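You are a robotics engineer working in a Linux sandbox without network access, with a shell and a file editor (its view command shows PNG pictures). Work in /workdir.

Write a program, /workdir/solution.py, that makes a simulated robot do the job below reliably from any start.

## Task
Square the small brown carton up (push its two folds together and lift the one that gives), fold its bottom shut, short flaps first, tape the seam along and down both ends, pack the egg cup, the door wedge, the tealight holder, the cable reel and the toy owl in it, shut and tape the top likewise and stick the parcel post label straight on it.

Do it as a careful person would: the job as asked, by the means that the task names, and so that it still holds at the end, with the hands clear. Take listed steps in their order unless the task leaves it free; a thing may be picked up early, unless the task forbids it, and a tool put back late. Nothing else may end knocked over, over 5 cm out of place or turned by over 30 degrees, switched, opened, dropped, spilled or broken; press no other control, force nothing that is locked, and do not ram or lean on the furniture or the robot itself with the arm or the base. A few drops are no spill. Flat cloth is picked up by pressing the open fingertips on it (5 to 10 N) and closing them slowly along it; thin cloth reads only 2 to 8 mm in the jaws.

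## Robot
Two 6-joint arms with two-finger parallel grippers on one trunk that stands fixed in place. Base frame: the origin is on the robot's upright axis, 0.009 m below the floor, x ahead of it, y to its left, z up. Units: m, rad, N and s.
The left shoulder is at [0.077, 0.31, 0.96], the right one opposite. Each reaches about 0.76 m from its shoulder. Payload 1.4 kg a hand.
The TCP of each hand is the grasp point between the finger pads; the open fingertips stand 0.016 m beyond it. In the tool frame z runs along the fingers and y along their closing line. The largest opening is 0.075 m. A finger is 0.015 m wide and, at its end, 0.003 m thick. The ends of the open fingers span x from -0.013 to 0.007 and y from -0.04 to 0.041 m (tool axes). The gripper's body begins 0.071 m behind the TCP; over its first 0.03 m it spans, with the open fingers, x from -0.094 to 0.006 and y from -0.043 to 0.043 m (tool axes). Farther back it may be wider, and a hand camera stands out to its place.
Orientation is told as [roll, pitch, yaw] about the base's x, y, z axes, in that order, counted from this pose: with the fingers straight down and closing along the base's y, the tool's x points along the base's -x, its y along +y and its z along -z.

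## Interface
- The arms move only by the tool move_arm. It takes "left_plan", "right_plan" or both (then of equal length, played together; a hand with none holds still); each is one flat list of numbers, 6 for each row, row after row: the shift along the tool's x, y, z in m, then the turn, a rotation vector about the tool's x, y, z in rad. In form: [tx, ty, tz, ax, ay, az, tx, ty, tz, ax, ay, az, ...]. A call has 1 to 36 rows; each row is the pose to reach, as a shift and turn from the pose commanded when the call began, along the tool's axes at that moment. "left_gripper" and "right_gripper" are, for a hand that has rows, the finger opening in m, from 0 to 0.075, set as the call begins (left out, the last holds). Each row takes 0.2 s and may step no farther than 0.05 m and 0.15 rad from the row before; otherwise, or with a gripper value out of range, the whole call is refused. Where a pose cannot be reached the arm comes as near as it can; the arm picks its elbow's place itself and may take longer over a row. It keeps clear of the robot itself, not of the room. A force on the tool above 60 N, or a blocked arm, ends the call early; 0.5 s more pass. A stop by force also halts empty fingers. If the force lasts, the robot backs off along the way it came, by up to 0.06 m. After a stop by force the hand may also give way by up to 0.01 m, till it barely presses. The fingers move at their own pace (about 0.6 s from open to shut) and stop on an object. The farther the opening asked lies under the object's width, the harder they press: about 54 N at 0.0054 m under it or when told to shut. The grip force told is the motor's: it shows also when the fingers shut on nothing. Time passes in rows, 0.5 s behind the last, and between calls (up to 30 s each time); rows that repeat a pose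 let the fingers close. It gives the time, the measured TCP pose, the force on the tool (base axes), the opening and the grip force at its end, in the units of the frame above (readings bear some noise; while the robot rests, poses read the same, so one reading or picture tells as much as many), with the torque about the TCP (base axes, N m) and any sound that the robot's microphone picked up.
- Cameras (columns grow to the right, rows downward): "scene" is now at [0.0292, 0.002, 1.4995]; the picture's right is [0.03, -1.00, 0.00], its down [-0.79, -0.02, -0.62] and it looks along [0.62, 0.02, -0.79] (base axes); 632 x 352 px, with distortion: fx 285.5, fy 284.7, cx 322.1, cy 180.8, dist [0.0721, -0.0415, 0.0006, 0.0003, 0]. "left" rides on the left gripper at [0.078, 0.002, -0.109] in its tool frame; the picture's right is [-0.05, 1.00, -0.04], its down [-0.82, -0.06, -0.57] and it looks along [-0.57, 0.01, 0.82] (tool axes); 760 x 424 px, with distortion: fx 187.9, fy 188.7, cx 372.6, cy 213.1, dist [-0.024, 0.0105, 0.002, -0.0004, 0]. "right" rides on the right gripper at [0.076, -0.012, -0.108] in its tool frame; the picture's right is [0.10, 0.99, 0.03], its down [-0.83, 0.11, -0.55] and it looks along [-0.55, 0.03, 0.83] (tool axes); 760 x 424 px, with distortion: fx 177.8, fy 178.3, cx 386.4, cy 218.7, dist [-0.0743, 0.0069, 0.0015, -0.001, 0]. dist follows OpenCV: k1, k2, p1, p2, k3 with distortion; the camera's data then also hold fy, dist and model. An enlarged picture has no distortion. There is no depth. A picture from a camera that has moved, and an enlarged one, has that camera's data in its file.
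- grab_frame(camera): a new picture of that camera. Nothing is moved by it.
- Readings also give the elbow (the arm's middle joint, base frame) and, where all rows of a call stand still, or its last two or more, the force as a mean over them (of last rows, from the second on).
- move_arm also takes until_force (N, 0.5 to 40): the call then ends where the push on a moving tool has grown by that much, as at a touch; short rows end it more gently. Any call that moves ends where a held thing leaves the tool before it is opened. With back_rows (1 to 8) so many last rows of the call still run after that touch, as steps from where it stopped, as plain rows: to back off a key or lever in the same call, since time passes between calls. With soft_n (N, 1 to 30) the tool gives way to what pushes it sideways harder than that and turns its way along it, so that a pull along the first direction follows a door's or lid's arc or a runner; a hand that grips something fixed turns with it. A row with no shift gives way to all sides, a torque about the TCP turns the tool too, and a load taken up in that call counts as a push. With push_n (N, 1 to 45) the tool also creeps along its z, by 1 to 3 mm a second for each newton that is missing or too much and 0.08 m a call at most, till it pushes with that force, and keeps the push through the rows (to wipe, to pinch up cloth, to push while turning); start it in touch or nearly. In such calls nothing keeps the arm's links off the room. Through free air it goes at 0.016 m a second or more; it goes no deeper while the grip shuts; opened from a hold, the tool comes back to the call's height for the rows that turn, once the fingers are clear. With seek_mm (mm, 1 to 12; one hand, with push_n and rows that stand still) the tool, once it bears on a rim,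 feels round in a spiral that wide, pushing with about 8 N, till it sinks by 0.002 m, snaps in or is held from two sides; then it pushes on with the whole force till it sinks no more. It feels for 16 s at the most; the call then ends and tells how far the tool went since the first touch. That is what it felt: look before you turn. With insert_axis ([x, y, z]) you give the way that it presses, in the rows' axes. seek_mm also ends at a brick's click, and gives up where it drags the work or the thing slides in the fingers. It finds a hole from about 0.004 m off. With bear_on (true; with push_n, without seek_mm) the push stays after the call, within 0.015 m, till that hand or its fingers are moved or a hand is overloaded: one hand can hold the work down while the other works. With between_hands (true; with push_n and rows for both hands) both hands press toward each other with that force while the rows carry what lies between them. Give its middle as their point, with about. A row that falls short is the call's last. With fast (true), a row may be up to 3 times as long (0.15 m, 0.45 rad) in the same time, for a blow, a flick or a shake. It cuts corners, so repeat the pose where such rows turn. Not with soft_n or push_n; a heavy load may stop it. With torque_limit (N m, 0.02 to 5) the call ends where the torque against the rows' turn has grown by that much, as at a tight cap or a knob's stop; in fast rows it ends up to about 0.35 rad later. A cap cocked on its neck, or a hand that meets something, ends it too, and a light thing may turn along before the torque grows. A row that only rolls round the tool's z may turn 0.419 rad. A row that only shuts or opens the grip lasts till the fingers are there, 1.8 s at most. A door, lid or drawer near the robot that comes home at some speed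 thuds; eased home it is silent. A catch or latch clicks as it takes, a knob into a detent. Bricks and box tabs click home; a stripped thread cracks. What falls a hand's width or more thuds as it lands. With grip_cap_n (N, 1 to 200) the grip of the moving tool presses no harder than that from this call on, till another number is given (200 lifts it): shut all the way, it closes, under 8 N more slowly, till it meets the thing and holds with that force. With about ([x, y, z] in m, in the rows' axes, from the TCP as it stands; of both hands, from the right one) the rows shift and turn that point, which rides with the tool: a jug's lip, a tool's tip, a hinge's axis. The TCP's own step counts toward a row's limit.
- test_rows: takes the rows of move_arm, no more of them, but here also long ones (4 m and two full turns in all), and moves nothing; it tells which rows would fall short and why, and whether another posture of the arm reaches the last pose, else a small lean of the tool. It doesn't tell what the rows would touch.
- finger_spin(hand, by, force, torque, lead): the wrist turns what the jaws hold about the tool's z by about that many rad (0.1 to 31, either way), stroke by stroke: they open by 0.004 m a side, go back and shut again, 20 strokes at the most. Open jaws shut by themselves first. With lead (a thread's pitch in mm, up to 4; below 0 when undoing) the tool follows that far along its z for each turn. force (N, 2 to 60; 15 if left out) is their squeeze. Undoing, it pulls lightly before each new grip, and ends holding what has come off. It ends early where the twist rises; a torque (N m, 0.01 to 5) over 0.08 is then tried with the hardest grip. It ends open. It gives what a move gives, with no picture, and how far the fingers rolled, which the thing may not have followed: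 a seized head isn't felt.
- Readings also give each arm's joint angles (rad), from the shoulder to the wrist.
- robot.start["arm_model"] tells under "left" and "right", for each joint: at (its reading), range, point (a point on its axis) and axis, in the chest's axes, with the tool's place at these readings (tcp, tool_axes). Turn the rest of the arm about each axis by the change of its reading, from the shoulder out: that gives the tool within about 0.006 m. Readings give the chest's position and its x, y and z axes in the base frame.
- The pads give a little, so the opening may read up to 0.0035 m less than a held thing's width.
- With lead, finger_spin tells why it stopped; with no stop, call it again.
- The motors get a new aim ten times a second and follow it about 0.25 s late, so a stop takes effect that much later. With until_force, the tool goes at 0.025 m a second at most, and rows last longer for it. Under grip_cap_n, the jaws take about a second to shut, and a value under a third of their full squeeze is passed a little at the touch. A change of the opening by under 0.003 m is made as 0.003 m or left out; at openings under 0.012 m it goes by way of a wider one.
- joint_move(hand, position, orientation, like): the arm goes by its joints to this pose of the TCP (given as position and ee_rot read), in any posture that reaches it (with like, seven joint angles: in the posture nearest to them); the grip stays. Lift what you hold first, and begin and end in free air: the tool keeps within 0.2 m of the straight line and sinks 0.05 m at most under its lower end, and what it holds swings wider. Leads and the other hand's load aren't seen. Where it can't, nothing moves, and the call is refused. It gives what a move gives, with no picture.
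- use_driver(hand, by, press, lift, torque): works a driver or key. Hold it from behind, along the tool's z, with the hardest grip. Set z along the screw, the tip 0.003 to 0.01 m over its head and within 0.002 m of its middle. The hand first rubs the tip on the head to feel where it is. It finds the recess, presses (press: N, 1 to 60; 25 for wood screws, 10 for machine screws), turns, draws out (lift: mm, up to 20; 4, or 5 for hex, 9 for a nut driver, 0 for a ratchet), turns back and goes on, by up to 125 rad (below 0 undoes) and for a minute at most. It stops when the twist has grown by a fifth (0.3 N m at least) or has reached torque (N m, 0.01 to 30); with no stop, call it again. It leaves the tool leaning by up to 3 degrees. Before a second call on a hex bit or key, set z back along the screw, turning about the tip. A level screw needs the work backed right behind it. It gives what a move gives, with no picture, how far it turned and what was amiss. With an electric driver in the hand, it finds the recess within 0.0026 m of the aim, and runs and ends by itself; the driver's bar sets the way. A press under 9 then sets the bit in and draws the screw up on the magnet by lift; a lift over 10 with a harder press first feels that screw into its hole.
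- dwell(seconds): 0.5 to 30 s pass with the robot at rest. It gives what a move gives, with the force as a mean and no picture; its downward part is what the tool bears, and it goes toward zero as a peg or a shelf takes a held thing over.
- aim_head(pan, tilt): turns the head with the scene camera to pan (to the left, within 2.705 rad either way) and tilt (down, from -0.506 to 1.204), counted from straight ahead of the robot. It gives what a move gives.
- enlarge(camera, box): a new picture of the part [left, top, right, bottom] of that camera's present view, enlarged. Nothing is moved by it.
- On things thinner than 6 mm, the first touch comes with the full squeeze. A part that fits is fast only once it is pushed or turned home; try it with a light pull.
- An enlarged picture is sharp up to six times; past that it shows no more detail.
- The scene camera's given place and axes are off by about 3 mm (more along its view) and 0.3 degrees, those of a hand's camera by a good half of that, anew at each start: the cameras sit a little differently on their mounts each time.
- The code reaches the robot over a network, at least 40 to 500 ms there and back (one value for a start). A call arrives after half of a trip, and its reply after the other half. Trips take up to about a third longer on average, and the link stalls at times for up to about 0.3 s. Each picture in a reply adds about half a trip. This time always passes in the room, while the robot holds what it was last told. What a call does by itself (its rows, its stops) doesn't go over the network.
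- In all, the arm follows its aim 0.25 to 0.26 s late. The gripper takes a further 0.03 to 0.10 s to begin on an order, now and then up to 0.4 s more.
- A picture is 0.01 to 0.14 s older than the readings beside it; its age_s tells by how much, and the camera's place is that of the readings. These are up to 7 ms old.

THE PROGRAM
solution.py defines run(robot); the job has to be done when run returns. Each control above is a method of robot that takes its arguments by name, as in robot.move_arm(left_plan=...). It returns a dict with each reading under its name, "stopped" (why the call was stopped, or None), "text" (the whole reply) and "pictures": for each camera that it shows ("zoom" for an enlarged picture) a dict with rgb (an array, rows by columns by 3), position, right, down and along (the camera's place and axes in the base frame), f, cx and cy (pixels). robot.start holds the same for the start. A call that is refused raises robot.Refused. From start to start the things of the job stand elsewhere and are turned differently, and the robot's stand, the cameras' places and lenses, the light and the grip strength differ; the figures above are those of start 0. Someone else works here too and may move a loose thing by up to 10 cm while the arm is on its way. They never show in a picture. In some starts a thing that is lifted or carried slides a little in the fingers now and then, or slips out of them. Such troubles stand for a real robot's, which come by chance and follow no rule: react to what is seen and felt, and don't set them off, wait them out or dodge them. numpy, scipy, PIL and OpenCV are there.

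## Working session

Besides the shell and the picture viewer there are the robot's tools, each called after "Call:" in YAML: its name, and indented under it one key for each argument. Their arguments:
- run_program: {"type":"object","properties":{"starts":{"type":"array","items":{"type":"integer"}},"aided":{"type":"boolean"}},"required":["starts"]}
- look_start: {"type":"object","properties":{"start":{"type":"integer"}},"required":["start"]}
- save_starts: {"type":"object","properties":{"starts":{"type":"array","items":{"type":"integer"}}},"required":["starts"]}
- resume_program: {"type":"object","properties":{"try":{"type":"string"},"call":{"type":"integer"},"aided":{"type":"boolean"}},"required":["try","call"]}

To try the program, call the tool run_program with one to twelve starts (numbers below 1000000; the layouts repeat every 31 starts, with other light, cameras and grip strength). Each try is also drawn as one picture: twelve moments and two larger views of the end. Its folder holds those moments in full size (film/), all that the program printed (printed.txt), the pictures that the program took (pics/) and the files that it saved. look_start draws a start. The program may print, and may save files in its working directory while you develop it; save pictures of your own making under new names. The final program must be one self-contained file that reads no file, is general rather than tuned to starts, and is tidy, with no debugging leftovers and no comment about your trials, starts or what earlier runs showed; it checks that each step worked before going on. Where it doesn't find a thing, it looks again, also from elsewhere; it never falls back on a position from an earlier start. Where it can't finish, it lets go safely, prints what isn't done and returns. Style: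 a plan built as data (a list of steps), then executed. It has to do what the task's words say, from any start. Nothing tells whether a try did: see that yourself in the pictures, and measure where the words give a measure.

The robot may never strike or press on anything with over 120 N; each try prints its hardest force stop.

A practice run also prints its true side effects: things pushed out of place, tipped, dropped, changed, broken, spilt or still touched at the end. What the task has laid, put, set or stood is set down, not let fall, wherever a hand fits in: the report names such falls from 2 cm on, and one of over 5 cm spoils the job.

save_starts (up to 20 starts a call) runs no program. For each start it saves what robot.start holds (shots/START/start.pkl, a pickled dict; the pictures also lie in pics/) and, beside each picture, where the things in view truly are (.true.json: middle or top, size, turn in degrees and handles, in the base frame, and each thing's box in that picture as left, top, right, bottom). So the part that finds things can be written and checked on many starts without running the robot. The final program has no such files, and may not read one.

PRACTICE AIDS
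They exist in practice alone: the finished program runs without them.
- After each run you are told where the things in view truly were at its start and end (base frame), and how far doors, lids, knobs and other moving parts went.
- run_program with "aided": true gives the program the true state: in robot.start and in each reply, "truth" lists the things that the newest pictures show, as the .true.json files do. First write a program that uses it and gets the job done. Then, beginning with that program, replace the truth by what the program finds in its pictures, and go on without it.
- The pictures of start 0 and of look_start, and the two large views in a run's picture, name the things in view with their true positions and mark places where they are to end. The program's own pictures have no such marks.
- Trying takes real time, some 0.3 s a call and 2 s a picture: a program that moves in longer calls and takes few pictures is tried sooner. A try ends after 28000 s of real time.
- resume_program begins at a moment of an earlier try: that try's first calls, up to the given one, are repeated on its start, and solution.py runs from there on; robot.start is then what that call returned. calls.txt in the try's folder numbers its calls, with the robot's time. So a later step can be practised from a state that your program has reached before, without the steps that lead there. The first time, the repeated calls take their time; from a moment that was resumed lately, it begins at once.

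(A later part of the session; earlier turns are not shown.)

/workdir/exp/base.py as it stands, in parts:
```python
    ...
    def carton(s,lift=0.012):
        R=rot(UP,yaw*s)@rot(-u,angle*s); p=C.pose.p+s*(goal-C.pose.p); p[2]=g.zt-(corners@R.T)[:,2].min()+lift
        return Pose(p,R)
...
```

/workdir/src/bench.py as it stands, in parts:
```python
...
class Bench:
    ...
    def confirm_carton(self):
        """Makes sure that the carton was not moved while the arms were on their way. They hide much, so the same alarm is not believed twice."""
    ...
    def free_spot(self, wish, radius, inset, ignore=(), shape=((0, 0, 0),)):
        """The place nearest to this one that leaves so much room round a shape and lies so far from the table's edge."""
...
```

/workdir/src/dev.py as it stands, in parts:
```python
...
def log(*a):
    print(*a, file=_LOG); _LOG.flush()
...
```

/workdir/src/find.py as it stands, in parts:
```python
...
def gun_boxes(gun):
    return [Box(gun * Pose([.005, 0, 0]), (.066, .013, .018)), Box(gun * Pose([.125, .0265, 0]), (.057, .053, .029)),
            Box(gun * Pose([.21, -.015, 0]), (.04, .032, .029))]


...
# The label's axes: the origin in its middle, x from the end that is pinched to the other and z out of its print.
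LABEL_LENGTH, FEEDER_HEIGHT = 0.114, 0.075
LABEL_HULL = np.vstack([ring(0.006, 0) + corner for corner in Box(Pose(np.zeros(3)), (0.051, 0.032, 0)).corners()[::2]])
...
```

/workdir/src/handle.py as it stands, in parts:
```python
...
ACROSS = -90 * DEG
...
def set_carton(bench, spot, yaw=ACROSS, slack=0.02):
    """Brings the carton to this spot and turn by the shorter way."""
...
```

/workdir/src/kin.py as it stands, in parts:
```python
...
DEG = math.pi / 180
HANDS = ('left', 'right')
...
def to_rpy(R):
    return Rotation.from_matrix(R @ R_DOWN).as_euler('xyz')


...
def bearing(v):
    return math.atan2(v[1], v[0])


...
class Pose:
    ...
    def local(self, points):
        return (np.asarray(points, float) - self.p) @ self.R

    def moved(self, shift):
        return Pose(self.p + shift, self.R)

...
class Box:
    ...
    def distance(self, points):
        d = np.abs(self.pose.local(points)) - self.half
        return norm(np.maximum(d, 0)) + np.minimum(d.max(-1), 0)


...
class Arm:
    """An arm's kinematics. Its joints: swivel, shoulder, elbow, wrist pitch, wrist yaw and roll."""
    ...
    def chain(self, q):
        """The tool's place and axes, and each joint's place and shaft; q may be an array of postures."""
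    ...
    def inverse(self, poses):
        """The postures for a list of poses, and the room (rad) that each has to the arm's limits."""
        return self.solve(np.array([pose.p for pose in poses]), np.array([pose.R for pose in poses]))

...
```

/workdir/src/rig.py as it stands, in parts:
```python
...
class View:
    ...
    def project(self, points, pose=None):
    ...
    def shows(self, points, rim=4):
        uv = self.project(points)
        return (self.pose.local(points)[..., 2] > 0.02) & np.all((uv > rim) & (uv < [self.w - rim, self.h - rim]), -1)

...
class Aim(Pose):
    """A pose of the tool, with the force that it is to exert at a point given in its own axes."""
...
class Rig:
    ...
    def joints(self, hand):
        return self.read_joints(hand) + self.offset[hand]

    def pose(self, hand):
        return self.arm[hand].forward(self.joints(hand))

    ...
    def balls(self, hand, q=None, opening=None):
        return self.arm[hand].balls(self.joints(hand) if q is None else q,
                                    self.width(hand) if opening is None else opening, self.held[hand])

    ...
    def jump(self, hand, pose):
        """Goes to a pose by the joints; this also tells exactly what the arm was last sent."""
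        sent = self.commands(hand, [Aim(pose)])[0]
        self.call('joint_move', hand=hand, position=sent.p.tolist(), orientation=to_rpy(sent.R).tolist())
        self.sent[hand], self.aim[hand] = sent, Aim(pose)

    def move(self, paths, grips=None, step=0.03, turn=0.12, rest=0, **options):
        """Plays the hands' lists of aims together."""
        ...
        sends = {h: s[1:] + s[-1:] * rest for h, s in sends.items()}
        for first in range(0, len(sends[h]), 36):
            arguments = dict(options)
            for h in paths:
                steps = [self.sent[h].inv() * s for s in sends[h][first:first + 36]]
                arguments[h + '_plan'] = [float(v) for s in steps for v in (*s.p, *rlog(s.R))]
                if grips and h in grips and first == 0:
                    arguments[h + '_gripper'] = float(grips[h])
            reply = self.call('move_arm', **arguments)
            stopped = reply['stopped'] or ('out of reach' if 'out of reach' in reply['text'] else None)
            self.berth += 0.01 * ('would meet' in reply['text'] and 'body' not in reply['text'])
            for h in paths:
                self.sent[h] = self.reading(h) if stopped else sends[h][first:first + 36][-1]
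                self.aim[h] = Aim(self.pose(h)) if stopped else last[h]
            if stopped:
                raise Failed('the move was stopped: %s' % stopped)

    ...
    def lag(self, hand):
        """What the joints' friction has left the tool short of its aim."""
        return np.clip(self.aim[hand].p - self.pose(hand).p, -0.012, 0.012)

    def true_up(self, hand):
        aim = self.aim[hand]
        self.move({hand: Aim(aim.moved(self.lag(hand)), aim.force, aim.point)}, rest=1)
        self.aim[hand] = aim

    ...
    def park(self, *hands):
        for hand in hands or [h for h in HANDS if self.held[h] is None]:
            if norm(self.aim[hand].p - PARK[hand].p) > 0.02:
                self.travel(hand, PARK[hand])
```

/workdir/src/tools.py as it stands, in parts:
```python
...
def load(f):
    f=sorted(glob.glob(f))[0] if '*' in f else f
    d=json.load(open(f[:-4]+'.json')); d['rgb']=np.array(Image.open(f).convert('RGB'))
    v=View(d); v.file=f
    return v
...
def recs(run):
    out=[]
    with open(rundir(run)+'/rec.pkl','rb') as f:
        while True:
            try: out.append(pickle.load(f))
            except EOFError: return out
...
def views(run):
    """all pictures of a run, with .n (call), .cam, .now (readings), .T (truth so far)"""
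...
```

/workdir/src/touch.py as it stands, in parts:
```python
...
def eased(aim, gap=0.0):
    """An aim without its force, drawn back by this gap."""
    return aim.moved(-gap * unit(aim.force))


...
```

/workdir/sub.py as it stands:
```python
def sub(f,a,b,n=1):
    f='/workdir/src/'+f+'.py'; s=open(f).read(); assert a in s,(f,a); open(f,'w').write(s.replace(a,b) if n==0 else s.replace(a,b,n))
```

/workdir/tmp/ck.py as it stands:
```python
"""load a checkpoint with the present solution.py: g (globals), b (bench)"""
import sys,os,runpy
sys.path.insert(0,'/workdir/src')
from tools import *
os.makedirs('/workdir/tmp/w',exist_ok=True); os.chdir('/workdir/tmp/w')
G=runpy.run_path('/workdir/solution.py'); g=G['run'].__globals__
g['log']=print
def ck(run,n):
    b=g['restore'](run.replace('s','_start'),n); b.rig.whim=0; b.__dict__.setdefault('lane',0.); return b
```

```bash
cd /workdir/tmp && cat > l3.py <<'E'
from ck import *
import cv2
vs=[v for v in views('074_start1026') if v.cam=='scene']
off={r['n']:r['offset'] for r in recs('074_start1026')}
b=ck('074s1026',273); ims=[]
for v in vs:
    im=v.rgb.copy(); hit=0
    for h in HANDS:
        a=b.rig.arm[h]; q=a.joints(v.now[h+'_joint angles'])+off[v.n][h]
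        p,R,pts,sh=a.chain(q); c,s,u=pts[4],sh[4],sh[3]; w=np.cross(s,u)
        if not v.shows(c+.09*s,25): continue
        hit=1
        for a_ in (.04,.095):
            P=np.array([c+a_*s+.031*(np.cos(t)*u+np.sin(t)*w) for t in np.linspace(0,6.28,40)])
            cv2.polylines(im,[v.project(P).round().astype(np.int32)],True,(255,0,0),1)
        m,r=a.balls(q,0)
        for k in (27,28,31,39,40):
            z=v.pose.local(m[k])[2]; cv2.circle(im,tuple(int(x) for x in v.project(m[k])),int(v.K[0,0]*r[k]/z),(0,255,0),1)
    if hit and v.n>60: ims.append(im)
print(len(ims)); ims=ims[::max(1,len(ims)//6)][:6]
while len(ims)<6: ims.append(ims[0]*0)
cv2.imwrite('/workdir/tmp/a.png',np.vstack([np.hstack(ims[i:i+2]) for i in (0,2,4)])[...,::-1])
E
python3 l3.py
```

```text
19
```

View /workdir/tmp/a.png

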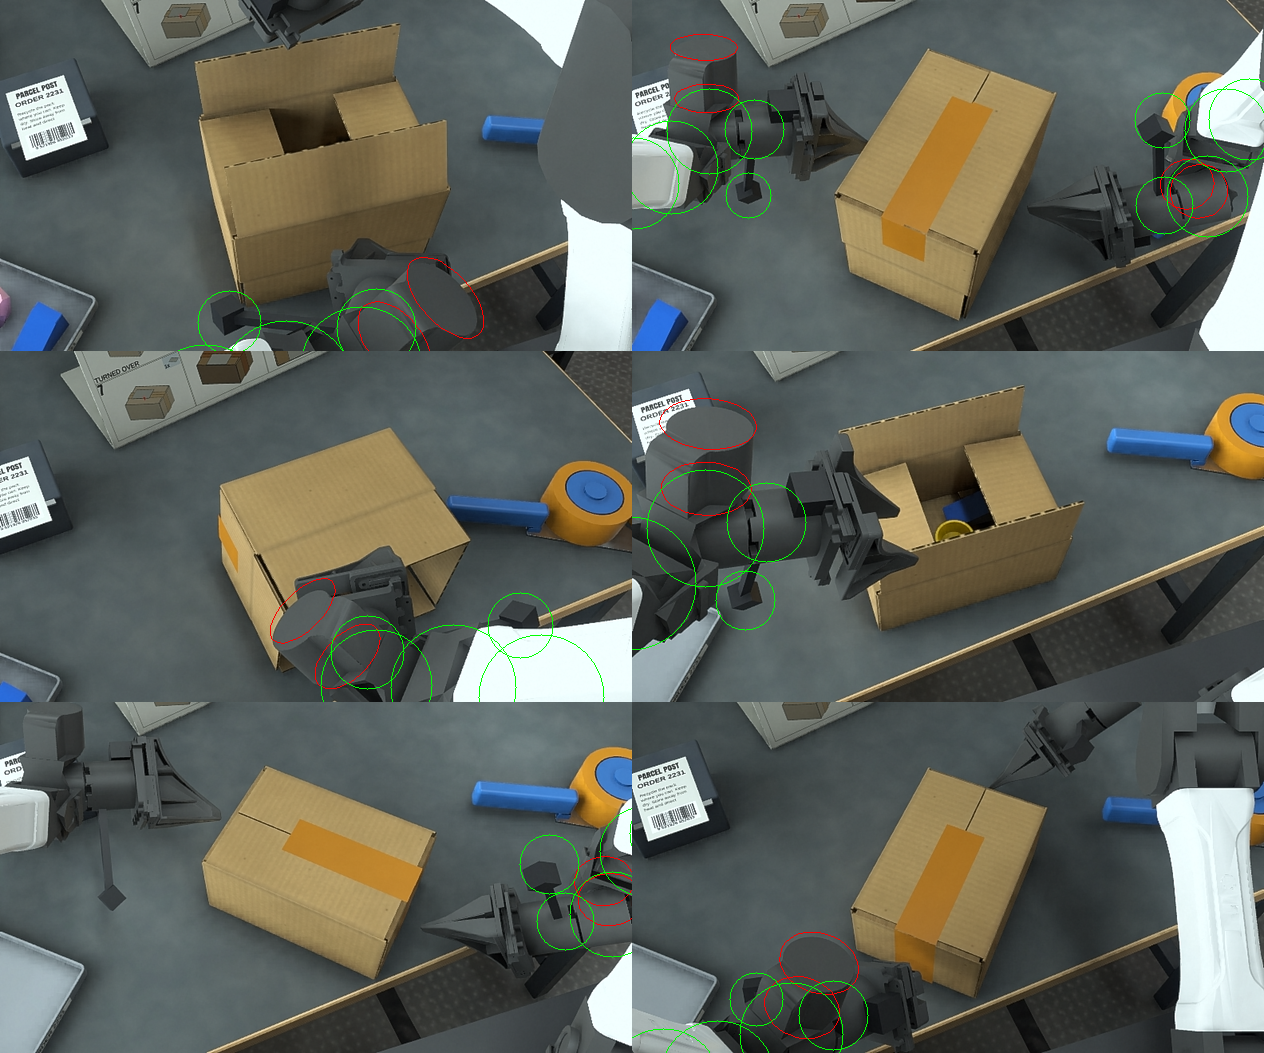

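```bash
cd /workdir && sed -n 1,136p src/pack.py
```

```text
from tape import *  # LOCAL

# ---------------------------------------------------------------- packing

# Where each thing goes on the carton's floor; the tilt along the carton at which the hand fits in with it there;
# how high over its foot the fingertips can still hold it; the lean across the carton that keeps the wrist off the far flap.
SLOTS = {'egg cup': (0.005, -0.008, 0, 0.014, 5), 'door wedge': (0.053, 0.034, 30, 0.013, 9),
         'tealight holder': (-0.056, -0.031, 32, 0.008, -3), 'cable reel': (0.058, -0.031, 32, 0.012, -3),
         'toy owl': (-0.04, 0.038, 22, 0.011, 10)}


def gripping(item, yaw, tilt, roll=0, height=0.009, along=0.0):
    """The hand on a thing from above, tilted toward its camera's side, which faces this yaw in the thing's axes."""
    side = item.pose.R @ heading(yaw * DEG)
    R = rot(side, roll * DEG) @ axes(leaning(-side, tilt * DEG), side)
    height = max(height - 0.015 * abs(R[2, 1]), 0.001 + abs(R[2, 1]) * (item.half[1] + 0.004))
    return Pose(item.pose.at(along, 0, height - 0.016 * R[2, 2] - item.half[2]), R)


def grip_yaws(bench, name, item):
    """The sides that a thing can be taken from, each with how little room the fingertips have there."""
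    yaws, others = {}, [box for other, box in bench.items.items() if other != name]
    long = item.half[0] > 1.5 * item.half[1]
    for yaw in (-20, 0, 20, 160, 180, 200) if long else range(0, 360, 15):
        tips = item.pose.at(np.outer((-1, 1), (item.half[1] + 0.014) * heading((yaw + 90) * DEG)))
        gaps = [np.maximum(box.distance(tips), norm((tips - box.pose.p)[:, :2]) - box.half[0]).min() for box in others]
        insets = (bench.tray.half - np.abs(bench.tray.pose.local(tips)))[:, :2].min(1)
        gaps.append(max(0, insets.min() - 0.009, -insets.max() - 0.003))
        yaws[yaw] = min(shortfall(min(gaps), 0.012), 2) + (0.3 if long and yaw % 180 else 0)
    return yaws, others


def grip_for_packing(bench, name, item):
    """The right hand's best side for a thing, at the tilt that it is packed with, and its cost."""
    tilt, (yaws, others) = SLOTS[name][2], grip_yaws(bench, name, item)
    return choose(bench.rig, 'right', {(yaw, tilt): cost for yaw, cost in yaws.items()},
                  lambda *o: [gripping(item, *o), gripping(item, *o).moved(0.07 * UP)], 0.075, [others] * 2, ('table', 'tray', 'arm', *ITEMS))


def take_item(bench, hand, name, *grip):
    take_up(bench, hand, name, lambda hand=None: bench.find_item(name, hand), lambda item: gripping(item, *grip),
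            2 * bench.items[name].half[1], 14)


def pass_over(bench, name):
    """The hand that reaches a thing better sets it down where the right one can take it for packing."""
    rig, item = bench.rig, bench.items[name]
    yaws, others = grip_yaws(bench, name, item)
    spot = bench.free_spot(bench.packing_spot + (0.01, 0.22), 0.07, 0.06, [name])
    hold = SLOTS[name][3], item.half[1] - item.half[0]

    def set_down(turn):
        return Box(level_pose(*spot, bench.level + item.half[2], turn * DEG), item.half)

    def best(hand, options, pose):
        return choose(rig, hand, options, lambda *o: [pose(*o), pose(*o).moved(0.07 * UP)], 0.075,
                      [others + rig.obstacles['table'] + [bench.tray]] * 2, ('table', 'tray', 'arm', *ITEMS))

    grips = {(yaw, tilt, roll, *hold): abs(tilt - 15) / 100 + abs(roll) / 30 + yaws[yaw]
             for yaw in yaws for tilt in range(-20, 56, 6) for roll in range(-40, 41, 10)}
    picks = {hand: best(hand, grips, lambda *o: gripping(item, *o)) for hand in HANDS}
    hand = 'right' if picks['right'][1] < picks['left'][1] - 0.4 else 'left'
    grip = picks[hand][0]
    (turn,), _ = best(hand, {(turn - grip[0],): grip_for_packing(bench, name, set_down(turn))[1] for turn in range(45, 256, 15)},
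                      lambda turn: gripping(set_down(turn), *grip))
    log('pass over', hand, grip[:3], np.round([picks[h][1] for h in HANDS], 2))  # DEV
    take_item(bench, hand, name, *grip)
    lay_down(bench, hand, gripping(set_down(turn), *grip))
    rig.park()


def way_in(bench, pose):
    """Poses that lead down to this one in the carton, keeping the hand off its flaps as far as there is room."""
    rig, carton = bench.rig, bench.carton
    middles, radii = rig.balls('right', rig.arm['right'].inverse([pose])[0][0])
    local, inner = carton.pose.local(middles), vec(Carton.LENGTH, Carton.WIDTH) / 2
    way = []
    for lift, margins in ((0.2, (.03, .03)), (0.16, (.03, .03)), (0.125, (.02, .03)), (0.09, (.02, .02)), (0.06, (.02, .01))):
        low = local[:, 2] - radii + min(lift, 0.16) < Carton.HEIGHT / 2 + Carton.FLAP + 0.02
        least = margins - inner - (local[low, :2] - radii[low, None]).min(0)
        most = inner - margins - (local[low, :2] + radii[low, None]).max(0)
        shift = np.where(least < most, np.clip(0, least, most), (least + most) / 2)
        way.append(pose.moved(carton.pose.R @ np.r_[shift, lift]))
    return way + [pose.moved(0.045 * UP), pose.moved(-0.003 * UP)]


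def put_in(bench, name):
    rig, carton, half = bench.rig, bench.carton, bench.items[name].half
    x, y, tilt, _, lean = SLOTS[name]
    slot = Box(Pose(np.r_[carton.pose.at(x, y, 0)[:2], bench.level + 0.008 + half[2]], carton.lid().R), half)
    way = way_in(bench, gripping(slot, 180 * (x > 0), tilt).turned(carton.pose.R[:, 0], lean * DEG))
    rig.travel('right', way[0])
    bench.confirm_carton()
    bench.confirm_load('right')
    gone = way[:1]
    try:
        for pose in way[1:]:
            rig.move({'right': pose}, step=0.012, rest=1)
            state(bench, np.round((rig.pose('right').p - pose.p) * 1000))  # DEV
            require(rig.pose('right').p[2] < pose.p[2] + 0.018, 'the hand has caught on the carton')
            gone.append(pose)
        rig.grip('right', min(0.075, rig.width('right') + 0.012))
        bench.let_go('right', way[-1])
    finally:
        rig.move({'right': gone[::-1]}, step=0.015)


def is_packed(bench, name):
    """Whether the right hand's camera sees the thing in the carton."""
    carton = bench.carton
    floor = carton.pose.at([(x, y, -0.02) for x in (-0.07, 0, 0.07) for y in (-0.04, 0.04)])
    view = bench.hand_view('right', floor, UP, carton.panels())
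    bench.rig.park()
    colour = DEEP_YELLOW if ITEMS[name][0] is YELLOW else ITEMS[name][0]
    found = patches(view, opened(coloured(view, bench.level, colour), 3), floor[0, 2], 0.0003, 0.008)
    log('packed?', name, [(np.round(carton.pose.local(p.pose.p)[:2], 3), round(p.area, 4)) for p in found], true_item(bench, name))  # DEV
    return any(np.all(np.abs(carton.pose.local(patch.pose.p)[:2]) < (0.115, 0.08)) for patch in found)


def pack(bench, name):
    if not bench.attempt or see_item(bench.overview(), bench.level, name, bench.floor) or not is_packed(bench, name):
        set_carton(bench, bench.packing_spot, ACROSS, 0.035)
        bench.rig.park()
        if bench.attempt:
            bench.find_tray(bench.tray.pose.p)
        grip, cost = grip_for_packing(bench, name, bench.find_item(name))
        if cost > 0.6 or bench.attempt and bench.tray.distance(bench.items[name].pose.p) < 0.03:
            pass_over(bench, name)
            grip, cost = grip_for_packing(bench, name, bench.find_item(name))
        bench.find_carton()
        take_item(bench, 'right', name, *grip)
        put_in(bench, name)
        require(is_packed(bench, name), 'the %s is not to be seen in the carton' % name)
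    del bench.items[name]
    bench.rig.obstacles.pop(name, None)
    bench.find_carton()
```

```bash
cd /workdir && ./lg 074_start1032 200 | grep -av '^carton\|^ true' | grep -a -n "XXXX\|=====\|take \|!!" | sed -n 1,200p | grep -a -A12 -B3 XXXX | cut -c1-260 | head -60; cat dry
```

```text
78:===== tape the bottom seam from one end attempt 0 call 191 t 756.0 cpu 21
83:take right tape gun 0.021 0.023 [0 -2 2]
85: !! heard: thud | stopped in row 20 (right hand): the held thing left the tool; the commanded pose is now the measured one
86:XXXXX the move was stopped: stopped in row 20 (right hand): the held thing left the tool; the commanded pose is now the measured one call 203
88:===== tape the bottom seam from one end attempt 1 call 208 t 801.7 cpu 23
94:take right tape gun 0.035 0.023 [1 -1 0]
95: !! stopped in row 4 (right hand): the held thing left the tool; the commanded pose is now the measured one
96:XXXXX the move was stopped: stopped in row 4 (right hand): the held thing left the tool; the commanded pose is now the measured one call 217
98:===== tape the bottom seam from one end attempt 2 call 226 t 832.2 cpu 26
104:take right tape gun 0.028 0.023 [4 4 20]
109:take right tape gun 0.022 0.023 [7 3 12]
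117: !! stops so far: 1 | stopped in row 21 (left hand): the arm was blocked (hand on something outside); the commanded pose is now the measured one
118:XXXXX the move was stopped: stopped in row 21 (left hand): the arm was blocked (hand on something outside); the commanded pose is now the measured one call 262
120: !! stops so far: 1
121: !! stops so far: 1
122: !! stops so far: 1
123: !! stops so far: 1
124: !! stops so far: 1
125: !! stops so far: 1
126: !! left hand out of reach, approached as far as the arm can: row 34 (row 34: joint 4 at its end (1 is at the shoulder); short by 0.02 m and 0.07 rad) | stops so far: 1
127:XXXXX the move was stopped: out of reach call 270
129: !! stops so far: 1
130: !! stops so far: 1
131: !! stops so far: 1
132:===== tape the bottom seam from one end attempt 3 call 275 t 948.9 cpu 31
136: !! stops so far: 1
139: !! stops so far: 1
140: !! stops so far: 1
141: !! stops so far: 1
142: !! stops so far: 1
143:take right tape gun 0.0 0.023 [34 -27 53]
144: !! stops so far: 1
145:XXXXX the tape gun is not in the hand call 284
147: !! right hand out of reach, approached as far as the arm can: row 3 (row 3: the arm can't take that pose from this posture; short by 0.011 m and 0.017 rad) | stops so far: 1
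148:XXXXX the move was stopped: out of reach call 286
150: !! stops so far: 1
151: !! stops so far: 1
152:===== tape the bottom seam from one end attempt 3 call 290 t 973.4 cpu 34
156: !! stops so far: 1
159: !! stops so far: 1
160: !! stops so far: 1
161: !! stops so far: 1
162: !! stops so far: 1
163:take right tape gun 0.022 0.023 [1 3 -3]
164: !! stops so far: 1
165: !! stops so far: 1
166: !! stops so far: 1
--
287: !! heard: rip, rip | stops so far: 1
290: !! stops so far: 1
293: !! stops so far: 1
295:XXXXX the roller has slipped off the edge call 411
297: !! heard: snap | stops so far: 1
298: !! stops so far: 1
299: !! stops so far: 1
300: !! stops so far: 1
301: !! stops so far: 1
302: !! stops so far: 1
303: !! stops so far: 1
304: !! stops so far: 1
#!/bin/bash
# [LIM=steer limit CL=choice limit] dry [starts]: kinematic dry runs of solution.py; lists costly choices and failures
export OMP_NUM_THREADS=1 OPENBLAS_NUM_THREADS=1
S=${@:-$(seq 0 30)}
echo $S | tr ' ' '\n' | xargs -P2 -I{} sh -c 'rm -f /workdir/tmp/fake{}/log.txt; python3 /workdir/src/fake.py {} 2>&1 | tail -4 | cut -c1-150 > /workdir/tmp/dry{}.txt'
python3 - $S <<'P'
import sys,re,os
for s in sys.argv[1:]:
    last=open(f'tmp/dry{s}.txt').read().strip().split('\n')[-1]; out=[]; step=''
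    if 'no data' in last: continue
    for l in open(f'tmp/fake{s}/log.txt'):
        l=re.sub(r'np.float64|\| -?180.0 -?0.0','',l.strip()); l=re.sub(r'(\.\d\d)\d+',r'\1',l); l=re.sub(r' +',' ',l)
        m=re.match(r'choose (?!grip_for).*?\] ([\d.]+)|squaring.* ([\d.]+)$|label plan \(+([\d.]+)',l)
        if l.startswith('====='): step=' '.join(l.split()[1:5])
        elif m and float(m.group(m.lastindex))>float(os.environ.get('CL',1.5)): out.append(l.replace('choose ',''))
        elif l.startswith('steer') and float(l.split()[1])>float(os.environ.get('LIM',20)) or re.search('^XXXXX|Error|^SOFT',l): out.append(step+': '+l)
    print(last.split(' sim')[0] if not out and ' sim' in last else last,*[chr(10)+'  '+o[:150] for o in list(dict.fromkeys(out))[:6]])
P
```

```bash
cd /workdir && awk '/^#22[6-9] /,/^#290 /' runs/074_start1032/log.txt | grep -av "stops so far: 1$" | grep -av "enlarge\|grab_frame" | tr -s ' ' | sed 's/move_arm //' | paste -sd' ' | sed 's/ #/\n#/g' | sed 's/\(\.[0-9][0-9][0-9]\)[0-9]/\1/g' | cut -c1-230 | head -60; sed -n 140,242p src/tape.py
```

```text
carton [ 0.396 -0.267 0.857] yaw -94.6 corner 90.5 [ 0. 1. 2. 0. 90. 90. 52. 53.] share 0.80 cover 0.97 off [-0. 0. 0.]  true [77. -6. -1.] -94.0 90 bbf:53 btf:0 bw:90 fbf:53 ftf:1 lbf:87? ltf:0? lw:89? rbf:88 rtf:0 rw:89 ===== ta
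#229 t=838.7 {'right_gripper': 0.053}  r [0.482 -0.699 0.848 | 24.8 7.6 -125.4] F[0.0, 0.1, 0.2] w0.052 gun [0.461 -0.741 0.760 | -180.0 0.0 -127.3] 1.41 [106, 11597] hover tape gun [ 6. -5. 0.] 0.6
#231 t=841.2   r [0.489 -0.703 0.818 | 25.1 7.6 -125.2] F[-0.4, 0.1, 0.0] w0.052
#232 t=842.4   r [0.489 -0.706 0.806 | 25.1 7.6 -125.3] F[-0.8, 2.2, 0.8] w0.052
#233 t=844.2   r [0.494 -0.705 0.777 | 25.8 7.4 -124.9] F[1.2, -0.2, 0.9] w0.052
#234 t=846.8 {'grip_cap_n': 200, 'right_gripper': 0.0}  r [0.492 -0.702 0.775 | 25.0 7.8 -124.8] F[-2.2, 0.7, 2.7] w0.028 take right tape gun 0.028 0.023 [ 4. 4. 20.]
#235 t=849.0   r [0.493 -0.707 0.836 | 25.3 8.3 -125.2] F[0.2, -1.2, -4.0] w0.024
#236 t=857.2   r [0.336 -0.733 0.812 | -0.6 1.9 49.5] F[0.7, -0.9, -3.9] w0.022
#237 t=858.4   r [0.336 -0.733 0.812 | -0.6 1.9 49.5] F[0.7, -1.4, -4.7] w0.022
#238 t=860.8   r [0.338 -0.742 0.785 | -2.2 5.4 49.8] F[0.1, -0.1, -1.5] w0.022
#239 t=862.2   r [0.337 -0.740 0.780 | -1.8 4.5 50.1] F[0.9, -0.5, 6.7] w0.022
#240 t=864.0 {'right_gripper': 0.055}  r [0.343 -0.734 0.776 | -2.0 2.1 50.3] F[0.5, -0.6, 1.4] w0.055
#241 t=866.0   r [0.333 -0.728 0.828 | 0.7 1.5 50.1] F[0.4, -0.3, -0.2] w0.055
#242 t=870.4   r [0.094 -0.529 1.006 | 3.1 1.6 -73.4] F[-0.2, 0.6, -0.3] w0.055 gun [0.361 -0.696 0.760 | 180.0 0.0 52.0] 1.40 [2795, 5959] gun [0.362 -0.696 0.760 | 180.0 0.0 51.2] 1.40 [2898, 6077]
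#245 t=876.6 {'right_gripper': 0.056}  r [0.339 -0.728 0.838 | -1.2 1.3 51.0] F[-1.0, 0.8, 0.3] w0.055 gun [0.366 -0.701 0.760 | 180.0 0.0 52.3] 1.45 [0, 12241] hover tape gun [ 5. -6. 0.] 1.1
#247 t=879.0   r [0.343 -0.733 0.808 | -0.9 1.5 51.9] F[-2.2, 3.5, 0.5] w0.055
#248 t=880.2   r [0.344 -0.736 0.800 | -1.5 1.6 52.0] F[-1.1, 0.4, 1.1] w0.055
#249 t=882.0   r [0.348 -0.734 0.767 | -1.5 1.6 52.6] F[0.5, 0.3, 0.9] w0.055
#250 t=884.6 {'grip_cap_n': 200, 'right_gripper': 0.0}  r [0.347 -0.732 0.766 | -1.1 1.5 52.3] F[0.1, 0.3, 1.9] w0.022 take right tape gun 0.022 0.023 [ 7. 3. 12.]
#251 t=886.6   r [0.342 -0.734 0.826 | 0.1 1.8 52.4] F[-0.6, 0.8, -4.5] w0.022
#252 t=889.1   r [0.431 -0.681 0.929 | -0.7 -36.9 24.8] F[0.0, -2.0, -4.0] w0.022 choose lay_strip l [30, 50] 1.16 [0.1 0.1]
#253 t=896.9 {'left_gripper': 0.06}  l [0.397 -0.178 0.997 | 0.4 -49.8 -64.2] F[-2.2, 2.2, -1.1] w0.060
#254 t=901.7   r [0.378 -0.540 1.059 | 86.8 -62.8 -89.7] F[2.0, -1.6, -3.9] w0.022 carton [ 0.396 -0.267 0.857] yaw -94.5 corner 90.5 [ 0. 1. 3. 0. 90. 90. 52. 53.] share 0.82 cover 0.97 off [ 0. -0. 0.] grasp [ -6.3 -13.4 -2.6] 0
#258 t=907.2   l [0.394 -0.176 0.909 | -0.8 -47.3 -63.2] F[0.4, -0.6, 24.2] w0.060 >> ('holding', array([-0.084 , -0.005 , -0.008])) [ -0.7 0.2 -24.4] [20.4 -4. -9.2] [0.317, -0.262, 0.86] -95.0 90 bbf:90 btf:0? bw:90 fbf:90 ftf:1
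#260 t=910.4   l [0.386 -0.190 0.910 | -1.4 -49.5 -64.9] F[0.0, 0.1, 22.0] w0.060  r [0.371 -0.496 1.068 | 80.7 -57.5 -79.4] F[0.8, -5.7, -1.5] w0.021 >> [ 0.097 -0.003 0.012] [ -2.3 0.9 -20.7] [ 14.7 14.6 -21.4] [0.317, -0.259, 0
#261 t=912.5   l [0.384 -0.191 0.910 | -2.1 -49.6 -64.7] F[-0.4, 0.1, 22.6] w0.060  r [0.375 -0.487 1.072 | 86.8 -60.9 -86.1] F[-1.9, -7.3, 7.3] w0.021 >> [0.115 0.013 0.011 ] [ -1.9 0.9 -21.2] [ 20.3 16.3 -27.4] [0.333, -0.26, 0.
#262 t=918.1   l [0.406 -0.200 0.943 | 0.4 -56.7 -65.1] F[-0.1, 0.2, 3.9] w0.060  r [0.374 -0.416 1.124 | 58.2 -71.3 -62.2] F[-0.4, 0.3, -3.3] w0.021  !! stops so far: 1 | stopped in row 21 (left hand): the arm was blocked (hand o
#264 t=919.5   l [0.406 -0.199 0.943 | 0.2 -56.3 -65.0] F[0.4, 0.2, 3.6] w0.060  r [0.378 -0.419 1.145 | 67.8 -76.1 -71.4] F[-1.9, 0.5, -6.2] w0.021
#265 t=925.8   r [0.370 -0.752 0.854 | -6.2 6.9 51.2] F[-2.2, 2.3, -4.2] w0.021
#266 t=928.2   r [0.375 -0.758 0.805 | -6.3 6.9 51.2] F[0.0, 0.7, -3.4] w0.021
#267 t=929.6   r [0.372 -0.743 0.780 | -3.2 3.8 52.1] F[0.4, 0.5, -3.7] w0.021
#268 t=931.4 {'right_gripper': 0.054}  r [0.371 -0.751 0.783 | -4.0 5.9 51.9] F[-0.4, 0.2, -1.3] w0.054
#269 t=933.4   r [0.370 -0.749 0.861 | -4.9 6.2 51.8] F[-1.9, 1.8, -0.2] w0.054
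#270 t=941.0   l [0.140 0.547 1.064 | 6.7 -8.6 64.6] F[1.0, 0.7, 0.1] w0.060 XXXXX the move was stopped: out of reach call 270 >> [0.1 0. 0.2] [ -0. -7.4 -13. ] [0.376, -0.241, 0.86] -83.0 90 bbf:68 btf:0? bw:90 fbf:72 ftf:1? lbf:
#272 t=942.6   l [0.140 0.547 1.064 | 6.7 -8.6 64.6] F[-0.2, 0.9, 0.6] w0.060  r [0.393 -0.766 0.910 | -10.9 6.6 51.2] F[-1.4, 2.4, 0.3] w0.054
#273 t=944.4   l [0.098 0.516 1.001 | 0.3 0.6 74.8] F[0.7, 0.9, 0.5] w0.060
#274 t=948.9   r [0.114 -0.532 1.010 | 3.0 -4.8 -74.3] F[0.7, -1.8, 0.9] w0.054 carton [ 0.451 -0.228 0.857] yaw -83.0 corner 90.0 [ 1. 1. 1. 0. 90. 90. 90. 90.] share 0.73 cover 0.96 off [59. 37. 0.]  true [78. 10. -1.] -83.0 90 
#278 t=955.7 {'right_gripper': 0.055}  r [0.397 -0.764 0.874 | -14.6 13.4 40.8] F[1.1, -0.6, 0.0] w0.054 gun [0.404 -0.718 0.760 | 180.0 0.0 45.8] 1.40 [256, 6413] hover tape gun [ 5. -7. 0.] 1.0
#280 t=958.5   r [0.402 -0.771 0.845 | -14.2 13.7 41.8] F[-1.6, -0.2, 1.2] w0.054
#281 t=959.7   r [0.391 -0.759 0.817 | -13.0 13.9 42.1] F[2.5, -2.3, -0.1] w0.054
#282 t=961.5   r [0.408 -0.776 0.808 | -15.2 13.8 41.6] F[0.5, -0.5, -0.2] w0.054
#283 t=963.9 {'grip_cap_n': 200, 'right_gripper': 0.0}  r [0.408 -0.777 0.807 | -15.1 14.1 41.8] F[-1.0, 0.9, 0.7] w0.000 take right tape gun 0.0 0.023 [ 34. -27. 53.]
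#284 t=965.9 {'right_gripper': 0.055}  r [0.407 -0.776 0.804 | -14.7 14.0 42.0] F[-1.7, 2.0, 0.6] w0.055 XXXXX the tape gun is not in the hand call 284 >> [ 0.1 0.3 -1.3] [ 2.1 -9.5 -10.3] [0.376, -0.241, 0.86] -83.0 90 bbf:68? bt
#286 t=967.7   l [0.098 0.515 1.003 | 0.4 0.6 74.7] F[1.0, 0.4, 0.2] w0.060  r [0.429 -0.795 0.851 | -20.2 13.4 40.7] F[-2.2, 1.5, -0.3] w0.055 XXXXX the move was stopped: out of reach call 286 >> [-0. 0. 0.2] [ 0.2 -0.5 -0.4] [0.
#288 t=969.1   l [0.097 0.515 1.003 | 0.4 0.6 74.8] F[0.9, 0.6, -0.5] w0.060  r [0.428 -0.792 0.836 | -19.6 13.4 41.6] F[1.8, -1.3, -0.5] w0.055
#289 t=973.4   r [0.102 -0.522 0.999 | -0.5 0.6 -74.1] F[0.7, -0.5, 0.9] w0.055
    bench.taken['right'] = bench.gun * Pose(grasp.p, TAPING.toward(grasp, 0.4).R)
    require(grasp.angle_to(TAPING) < 10 * DEG and norm(grasp.p - TAPING.p) < 0.018, 'the tape gun has slid in the hand')
    return grasp


def holding_shut(lid, height, force, turn, tilt):
    """The left hand with a fingertip on each long flap."""
    toward = rot(UP, turn * DEG) @ lid.R[:, 0]
    return Aim(fingertips(lid.at(-0.068, 0, height), leaning(toward, tilt * DEG), -toward), -force * UP)


def rolling(lid, grasp, along, height, lean, push=0.0, press=0.0):
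    """The right hand with the roller's axle at this place over the seam. The wrist's play draws it aside as it presses."""
    way, across = -lid.R[:, 0], lid.R[:, 1]
    x = rot(-across, lean * DEG) @ -UP
    R = np.column_stack([x, np.cross(x, across), -across])
    gun = Pose(lid.at(along, 0.003 + press / 1000, height) - R @ ROLLER, R)
    return Aim(gun * grasp, push * way - press * UP, grasp.local(ROLLER))


def follow_lid(bench, lid):
    """Sees where the carton, held shut, has been pushed to; its lid should be about here."""
    carton = bench.carton.folded(dict.fromkeys(range(4), 90))
    carton = carton.at(lid * carton.lid().inv() * carton.pose)
    seen, share = fit_carton(bench.view_of(carton.pose.p, 0.42), bench.level, carton)
    log('held', np.round(lid.local(seen.lid().at([(-.11, 0, 0), (.11, 0, 0)])).ravel() * 1000), '%.2f' % share)  # DEV
    bench.expect(carton.at(seen.pose) if share > 0.4 else carton, bench.shapes[-1])
    return bench.carton.lid()


def press_shut(bench, hold):
    rig, carton, lid = bench.rig, bench.carton, bench.carton.lid()
    stages = [(0.045, 0), (0.03, 10), (0.002, 18), (0.002, 25)] if carton.flaps[1, NEAR] < 80 * DEG else [(0.002, 0), (0.002, 23)]
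    rig.move({'left': [holding_shut(lid, *stage, *hold) for stage in stages]}, step=0.01, rest=1)
    state(bench, ('holding', np.round(lid.local(rig.pose('left').at(TIP)), 4)))  # DEV
    require(lid.local(rig.pose('left').at(TIP))[2] < 0.025, 'the flaps do not go down')


def half_raised(bench):
    """The hand with the gun halfway between lying and taping, low over the table and as far inside its edge as the arm allows."""
    hand = (bench.gun_rest * TAPING).toward(rolling(bench.carton.lid(), TAPING, 0.2, 0, -25), 0.4)
    roller = bench.table.local(hand.at(TAPING.local(ROLLER)))
    poses = [hand.moved(bench.table.R @ vec(inward, 0, 0.065 - roller[2])) for inward in np.linspace(np.clip(0.13 - roller[0], 0, 0.13), -0.03, 12)]
    return poses[np.minimum(bench.rig.arm['right'].inverse(poses)[1], 0.06).argmax()]


def lay_strip(bench):
    """The left hand holds the flaps shut while the gun rolls up the right end and along the seam, past its middle."""
    rig, lid = bench.rig, bench.carton.lid()
    wall, corner, push = Carton.LENGTH / 2 + Carton.BOARD + ROLLER_RADIUS, 0.103, 6.5
    hold, _ = choose(rig, 'left', {(turn, tilt): turn / 60 + (tilt - 40) ** 2 / 200 for turn in (0, 10, 20, 30) for tilt in range(35, 66, 5)},
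                     lambda *o: [holding_shut(lid, height, 0, *o) for height in (0.075, 0)], 0.06, None, ('carton', 'arm'))
    bring(rig, {'left': holding_shut(lid, 0.075, 0, *hold), 'right': rolling(lid, TAPING, wall + 0.025, -0.032, -25)}, {'left': 0.06, 'right': None})
    bench.confirm_carton()
    grasp = present_grasp(bench)
    press_shut(bench, hold)
    lid, held = follow_lid(bench, lid), rig.aim['left']

    def roll(*stages):
        """Gives where the roller gets to. The left hand takes up most of its push."""
        aims = [rolling(lid * Pose(bench.lane * LEFT), grasp, *stage) for stage in stages]
        rig.move({'right': aims, 'left': [Aim(held, held.force - aim.force * (0.65, 0.65, 0)) for aim in aims]}, step=0.008, turn=0.06, rest=2)
        state(bench, np.round(lid.local((rig.pose('right') * grasp.inv()).at(ROLLER)), 4))  # DEV
        return lid.local(rig.pose('right').at(grasp.local(ROLLER)))

    for stages in ([(wall, -0.034, -25), (wall, -0.034, -25, push)], [(wall, -0.06, -25, push)]):
        lid = lid * Pose(np.clip(roll(*stages)[0] - wall, -0.02, 0.01) * AHEAD)
    roll((wall, -0.006, -25, push), (wall - 0.003, 0.006, -25, 3), (wall - 0.01, 0.02, -20), (corner, 0.02, -10))
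    felt, lid = lid, follow_lid(bench, lid)
    corner -= np.clip(felt.local(lid.p)[0] - 0.005, 0, 0.012) + 0.001 * bench.attempt
    for _ in range(3):
        along, _, height = roll((corner, 0.016, -5), (corner, ROLLER_RADIUS, 0), (corner, ROLLER_RADIUS, 0, 1, push + 1.5))
        require(height > -0.01, 'the roller has slipped off the edge')
        aside = see_ribbon(bench.view_of(lid.at(corner, 0, 0), 0.2), bench.level, lid * Pose([along, 0, 2 * ROLLER_RADIUS]))
        log('aside %.0f lane %.0f' % (1000 * aside, 1000 * bench.lane))  # DEV
        bench.lane = np.clip(bench.lane - 0.8 * aside, -0.02, 0.02)
        if abs(aside) < 0.006:
            break
    roll((-0.03, ROLLER_RADIUS, 0, 1, push + 1.5))
    roll((-0.03, 0.03, -5), (-0.01, 0.145, -25))
    rig.move({'left': [eased(held), eased(held, 0.07)]}, step=0.012)


def tape_end(bench):
    """Tapes the right end and its half of the seam, and looks at the strip from the head and the right hand."""
    rig = bench.rig
    rig.park()
    lay_gun_ready(bench)
    set_carton(bench, bench.spot, ACROSS, 0.035)
    rig.park()
    take_gun(bench, TAPING)
    rig.travel('right', half_raised(bench))
    lay_strip(bench)
    rig.travel('right', half_raised(bench))
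    lay_down(bench, 'right', bench.gun_rest * TAPING)
    rig.park()
    carton = bench.find_carton()
    lid = carton.lid()
    require(taped(bench.view, bench.level, lid, np.outer(np.linspace(-0.005, 0.105, 12), AHEAD)).all(), 'the tape has not stuck all along the seam')
    end = vec(*[(Carton.LENGTH / 2 + Carton.BOARD, 0, -z) for z in (0.013, 0.021, 0.029, 0.037)])
    close = bench.hand_view('right', lid.at(np.vstack([end + y * LEFT for y in (-0.07, -0.02, 0, 0.02, 0.07)])), unit(lid.R[:, 0] + UP), carton.panels())
    rig.park()
    require(taped(close, bench.level, lid, end).all(), 'the tape has not stuck to the end')
```

```bash
cd /workdir && awk '/===== turn the carton over attempt 0/{f=1} f{print} /^>> \(5/{if(f)exit}' runs/074_start1048/log.txt | tail -16 | cut -c1-210; for r in runs/074_*; do grep -a -m1 '^>> (0, \[array' $r/log.txt | cut -c1-75; done; grep -n "def joint_move" -A6 src/fake.py; head -20 src/kin.py
```

```text
  true [-78.  -2.  -1.] 91.0 90 bbf:90 btf:0? bw:89 fbf:90 ftf:0? lbf:94 ltf:0 lw:90 rbf:95 rtf:0? rw:90
steer 3.3 l 1,0,0,0,0,0 r 1,1,1,1,1,0
#459 move_arm t=1429.5 {'left_gripper': 0.0}
     l [0.4175 -0.0408 0.8783 | -92.7 -46.3 -3.8] F[0.5, -0.3, 1.8] w0.0007
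#460 move_arm t=1432.4 {'right_gripper': 0.0}
     r [0.4134 -0.3402 0.8724 | 48.6 0.2 -23.5] F[-0.9, 1.8, 0.9] w0.0000
#461 enlarge t=None {'camera': 'scene', 'box': [203, 82, 454, 222]}
carton [ 0.4583 -0.1928  0.8666] yaw -89.5 corner 90.1 [-0.  1. -1.  0. 90. 90. 90. 90.] share 0.71 cover 0.99 off [-0. -0. -0.]
#462 move_arm t=1434.7 
     l [0.4156 -0.0665 0.8801 | -92.9 -46.4 -3.8] F[-1.8, 7.5, 1.1] w0.0006
     r [0.4106 -0.3140 0.8685 | 49.9 2.1 -23.4] F[-0.8, -7.7, -1.9] w0.0000
>> (0, [array([-2., -4., 17.]), array([-4.,  6., -2.])]) [ 0.1 -6.8 -2.7] [0.2 7.7 0.3] [0.541, -0.195, 0.863] 90.0 90 bbf:90 btf:0 bw:89 fbf:90 ftf:0 lbf:94 ltf:0 lw:90 rbf:95 rtf:0 rw:90
#463 move_arm t=1442.3 
     l [0.4599 -0.1318 0.9177 | -98.1 -5.9 8.4] F[-0.9, 7.0, 5.5] w0.0002
     r [0.4551 -0.3802 0.8625 | -55.3 38.1 -175.3] F[-1.7, -5.3, 0.3] w0.0000
>> (5, [array([ 2., -7., 64.]), array([-3.,  4.,  4.])]) [ 0.  -6.5 -6.3] [ 1.8  8.2 -1.2] [0.545, -0.261, 0.823] 89.0 47 bbf:90 btf:0? bw:89 fbf:90? ftf:0? lbf:94 ltf:0 lw:90 rbf:94 rtf:0 rw:90
>> (0, [array([ 0., -1.,  3.]), array([-3.,  3., -1.])]) [-0.2 -8.7 -0.2] [
>> (0, [array([ 1., -1.,  4.]), array([-3.,  4.,  1.])]) [ 0.  -8.4 -0.2] [
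>> (0, [array([-2.,  0.,  1.]), array([-1., -0., -1.])]) [ 0.5 -8.7 -0.4] [
>> (0, [array([ 0., -2.,  3.]), array([-2.,  4., -1.])]) [-0.3 -7.5 -0.6] [
>> (0, [array([ 2., -1.,  6.]), array([-4.,  2., -5.])]) [ 0.2 -8.8 -0.9] [
>> (0, [array([ 1., -1.,  5.]), array([-4.,  5., -0.])]) [ 0.7 -8.6 -0.9] [
>> (0, [array([1., 1., 3.]), array([  4.,   8., -16.])]) [-0.2 -9.3 -0.7] [
>> (0, [array([ 2., -1.,  8.]), array([-0.,  1., -3.])]) [-0.  -8.8 -0.1] [
>> (0, [array([ 1., -1.,  5.]), array([-2.,  3., -1.])]) [ 0.2 -9.   0. ] [
>> (0, [array([-1., -2.,  4.]), array([-3.,  5.,  1.])]) [-0.4 -7.3 -0.4] [
>> (0, [array([-2., -4., 17.]), array([-4.,  6., -2.])]) [ 0.1 -6.8 -2.7] [
>> (0, [array([-0., -1.,  6.]), array([-3.,  2., -4.])]) [ 1.  -9.  -0.7] [
import itertools
import math

import cv2
import numpy as np
from scipy.optimize import least_squares, minimize
from scipy.spatial.transform import Rotation

# ---------------------------------------------------------------- geometry

AHEAD, LEFT, UP = np.eye(3)
R_DOWN = np.diag([-1.0, 1.0, -1.0])
DEG = math.pi / 180
HANDS = ('left', 'right')
OTHER = {'left': 'right', 'right': 'left'}


class Failed(Exception):
    """A step could not be done."""
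```

```bash
cd /workdir && cp -r src old/src_074 && cat > tmp/e.py <<'E'
from sub import sub
# the wrist's motor
sub('kin','''    # among all the balls: the camera and what is held, those at the shoulder and those from there to past the elbow
    OUTRIGGERS, SHOULDER, UPPER = slice(31, -9), slice(-9, -7), slice(-9, -2)''','''    # among all the balls: those that ride with the tool, the camera and what is held, the shoulder, and from there to past the elbow
    TOOL, OUTRIGGERS, SHOULDER, UPPER = slice(-10), slice(31, -10), slice(-9, -7), slice(-9, -2)''')
sub('kin','''the hand, what it holds and the links."""
        p, R, points, _ = self.chain(q)''','''the hand, what it holds, the wrist's motor and the links."""
        p, R, points, shafts = self.chain(q)''')
sub('kin','''R, local[:, :3])]
''','''R, local[:, :3]), (points + 0.066 * shafts)[..., 4, None, :]]
''')
sub('kin','np.r_[local[:, 3], .055,','np.r_[local[:, 3], .042, .055,')
sub('pack','''    middles, radii = rig.balls('right', rig.arm['right'].inverse([pose])[0][0])
''','''    middles, radii = (part[Arm.TOOL] for part in rig.balls('right', rig.arm['right'].inverse([pose])[0][0]))
''')
# resync after a stop
sub('rig','''orientation=to_rpy(sent.R).tolist())''','''orientation=to_rpy(sent.R).tolist(), like=self.now[hand + '_joint angles'])''')
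sub('kin','import itertools\n','import contextlib\nimport itertools\n')
sub('main','''    for hand in HANDS:
        if bench.load[hand] not in''','''    for hand in HANDS:
        with contextlib.suppress(Failed):
            rig.jump(hand, rig.pose(hand))
        if bench.load[hand] not in''')
# true up before a two-handed hold
sub('rig','''    def true_up(self, hand):
        aim = self.aim[hand]
        self.move({hand: Aim(aim.moved(self.lag(hand)), aim.force, aim.point)}, rest=1)
        self.aim[hand] = aim
''','''    def true_up(self, *hands):
        aims = {hand: self.aim[hand] for hand in hands}
        self.move({hand: Aim(aim.moved(self.lag(hand)), aim.force, aim.point) for hand, aim in aims.items()}, rest=1)
        self.aim.update(aims)
''')
sub('handle','''    bench.confirm_carton()
    bench.rig.move({h: [eased(way[0]), way[0]]''','''    bench.confirm_carton()
    bench.rig.true_up(*ways)
    bench.rig.move({h: [eased(way[0]), way[0]]''')
sub('handle','(0.2, 0.016, 12, 0.035), (0.7, 0.056, 45, 0.07), (1, 0.08, 80, 0.07),','(0.2, 0.016, 12, 0.04), (0.7, 0.056, 45, 0.08), (1, 0.08, 80, 0.07),')
sub('handle','''        pose = bench.carton.pose
        turn = wrap''','''        pose, flaps = bench.carton.pose, bench.carton.flaps
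        turn = wrap''')
sub('handle','''        if bench.carton.flaps.max() > 70 * DEG:
''','''        if flaps.max() > 70 * DEG and (pose.p[0] < 0.58 or flaps[1].min() > 20 * DEG):
''')
sub('handle','''"""Brings the carton to this spot and turn by the shorter way."""''','''"""Brings the carton to this spot and turn by the shorter way; from afar, only one hand reaches it."""''')
sub('handle','''        set_carton(bench, spot, ACROSS, 0.06)
''','''        if bench.carton.pose.p[0] < 0.55:
            set_carton(bench, spot, ACROSS, 0.06)
''')
# room at the feeder
sub('bench','''    def free_spot(self, wish, radius, inset, ignore=(), shape=((0, 0, 0),)):''','''    def free_spot(self, wish, radius, inset, ignore=(), shape=((0, 0, 0),), reserved=()):''')
sub('bench','''for name, boxes in self.rig.obstacles.items()
''','''for name, boxes in dict(self.rig.obstacles, reserved=reserved).items()
''')
sub('tape','''    rig = bench.rig
    rig.obstacles['its place'] = gun_boxes(bench.gun_home)
    spot = bench.free_spot(bench.carton.pose.p, 0.16, 0.11, ['carton'])
    del rig.obstacles['its place']
    set_carton(bench, spot, bearing(bench.carton.pose.R[:, 0]))
    rig.park()
''','''    spot = bench.free_spot(bench.carton.pose.p, 0.16, 0.11, ['carton'], reserved=gun_boxes(bench.gun_home))
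    set_carton(bench, spot, bearing(bench.carton.pose.R[:, 0]))
    bench.rig.park()
''')
E
PYTHONPATH=. python3 tmp/e.py; grep -n "take_hold" src/*.py | cut -c1-120; grep -n "joint_move" src/fake.py | cut -c1-200
cd tmp; cat > l2.py <<'E'
from ck import *
import glob,re
for d in sorted(glob.glob('/workdir/runs/07[24]_start*')):
    t=open(d+'/log.txt',errors='ignore').read()
    m=re.search(r'===== stick the label on attempt 0 call (\d+)',t)
    if not m: continue
    run=d.split('/')[-1].replace('_start','s'); b=ck(run,int(m.group(1)))
    Box,Pose,H=g['Box'],g['Pose'],g['FEEDER_HEIGHT']
    front=Box(b.label*Pose([-0.09,0,-H/2]),(0.035,0.05,H/2))
    s=b.free_spot(b.spot,0.155,0.095,['carton'],reserved=[front])
    costs=re.findall(r'label plan \(+(?:np.float64\()?([\d.]+)',t)
    print(run,int(run[4:])%31,np.round(b.spot,3),np.round((s-b.spot)*1000),'gap %.3f'%front.distance(np.r_[b.carton.pose.p[:2],b.level+.012]),[round(float(c),1) for c in costs[:4]])
E
cd ..; ./mk FAILS=18; cd tmp; python3 l2.py
```

```text
src/fold.py:99:        take_hold(bench, steer(rig, {'left': [Touch(point, push / 4)]}, [boards]))
src/fold.py:120:    take_hold(bench, ways)
src/fold.py:141:    take_hold(bench, {'left': left, 'right': right})
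src/handle.py:28:def take_hold(bench, ways):
src/handle.py:51:    take_hold(bench, ways)
src/handle.py:145:    take_hold(bench, ways)
18:            if name=='joint_move': s.put(k['hand'],Pose(k['position'],from_rpy(k['orientation'])))
072s1012 20 [ 0.37 -0.19] [0. 0.] gap 0.174 [1.2, 1.1]
072s1013 21 [ 0.375 -0.19 ] [0. 0.] gap 0.257 [0.4, 0.4]
072s1015 23 [ 0.41 -0.19] [0. 0.] gap 0.221 [4.0, 4.0]
072s1019 27 [ 0.385 -0.19 ] [0. 0.] gap 0.165 [1.1, 1.1]
072s1020 28 [ 0.37 -0.19] [0. 0.] gap 0.165 [0.9, 0.9]
072s1022 30 [ 0.415 -0.18 ] [0. 0.] gap 0.217 [0.4, 0.4]
074s1025 2 [ 0.39 -0.19] [0. 0.] gap 0.185 [1.5, 1.4]
074s1026 3 [ 0.39 -0.19] [0. 0.] gap 0.244 [0.4, 0.4]
074s1027 4 [ 0.39 -0.19] [0. 0.] gap 0.206 [0.7, 0.7]
074s1028 5 [ 0.46 -0.19] [0. 0.] gap 0.221 [0.6, 0.6]
074s1029 6 [ 0.39 -0.19] [0. 0.] gap 0.141 [0.9, 0.9]
074s1030 7 [ 0.39 -0.19] [-45.   0.] gap 0.104 [7.9, 7.9, 8.0, 8.1]
074s1032 9 [ 0.39 -0.27] [-40. -10.] gap 0.111 [7.6, 7.6]
074s1037 14 [ 0.39  -0.235] [0. 0.] gap 0.203 [0.7, 0.7]
074s1045 22 [ 0.39 -0.19] [0. 0.] gap 0.172 [0.5, 0.5]
074s1052 29 [ 0.39  -0.225] [-30.  10.] gap 0.135 [5.5, 5.5]
```

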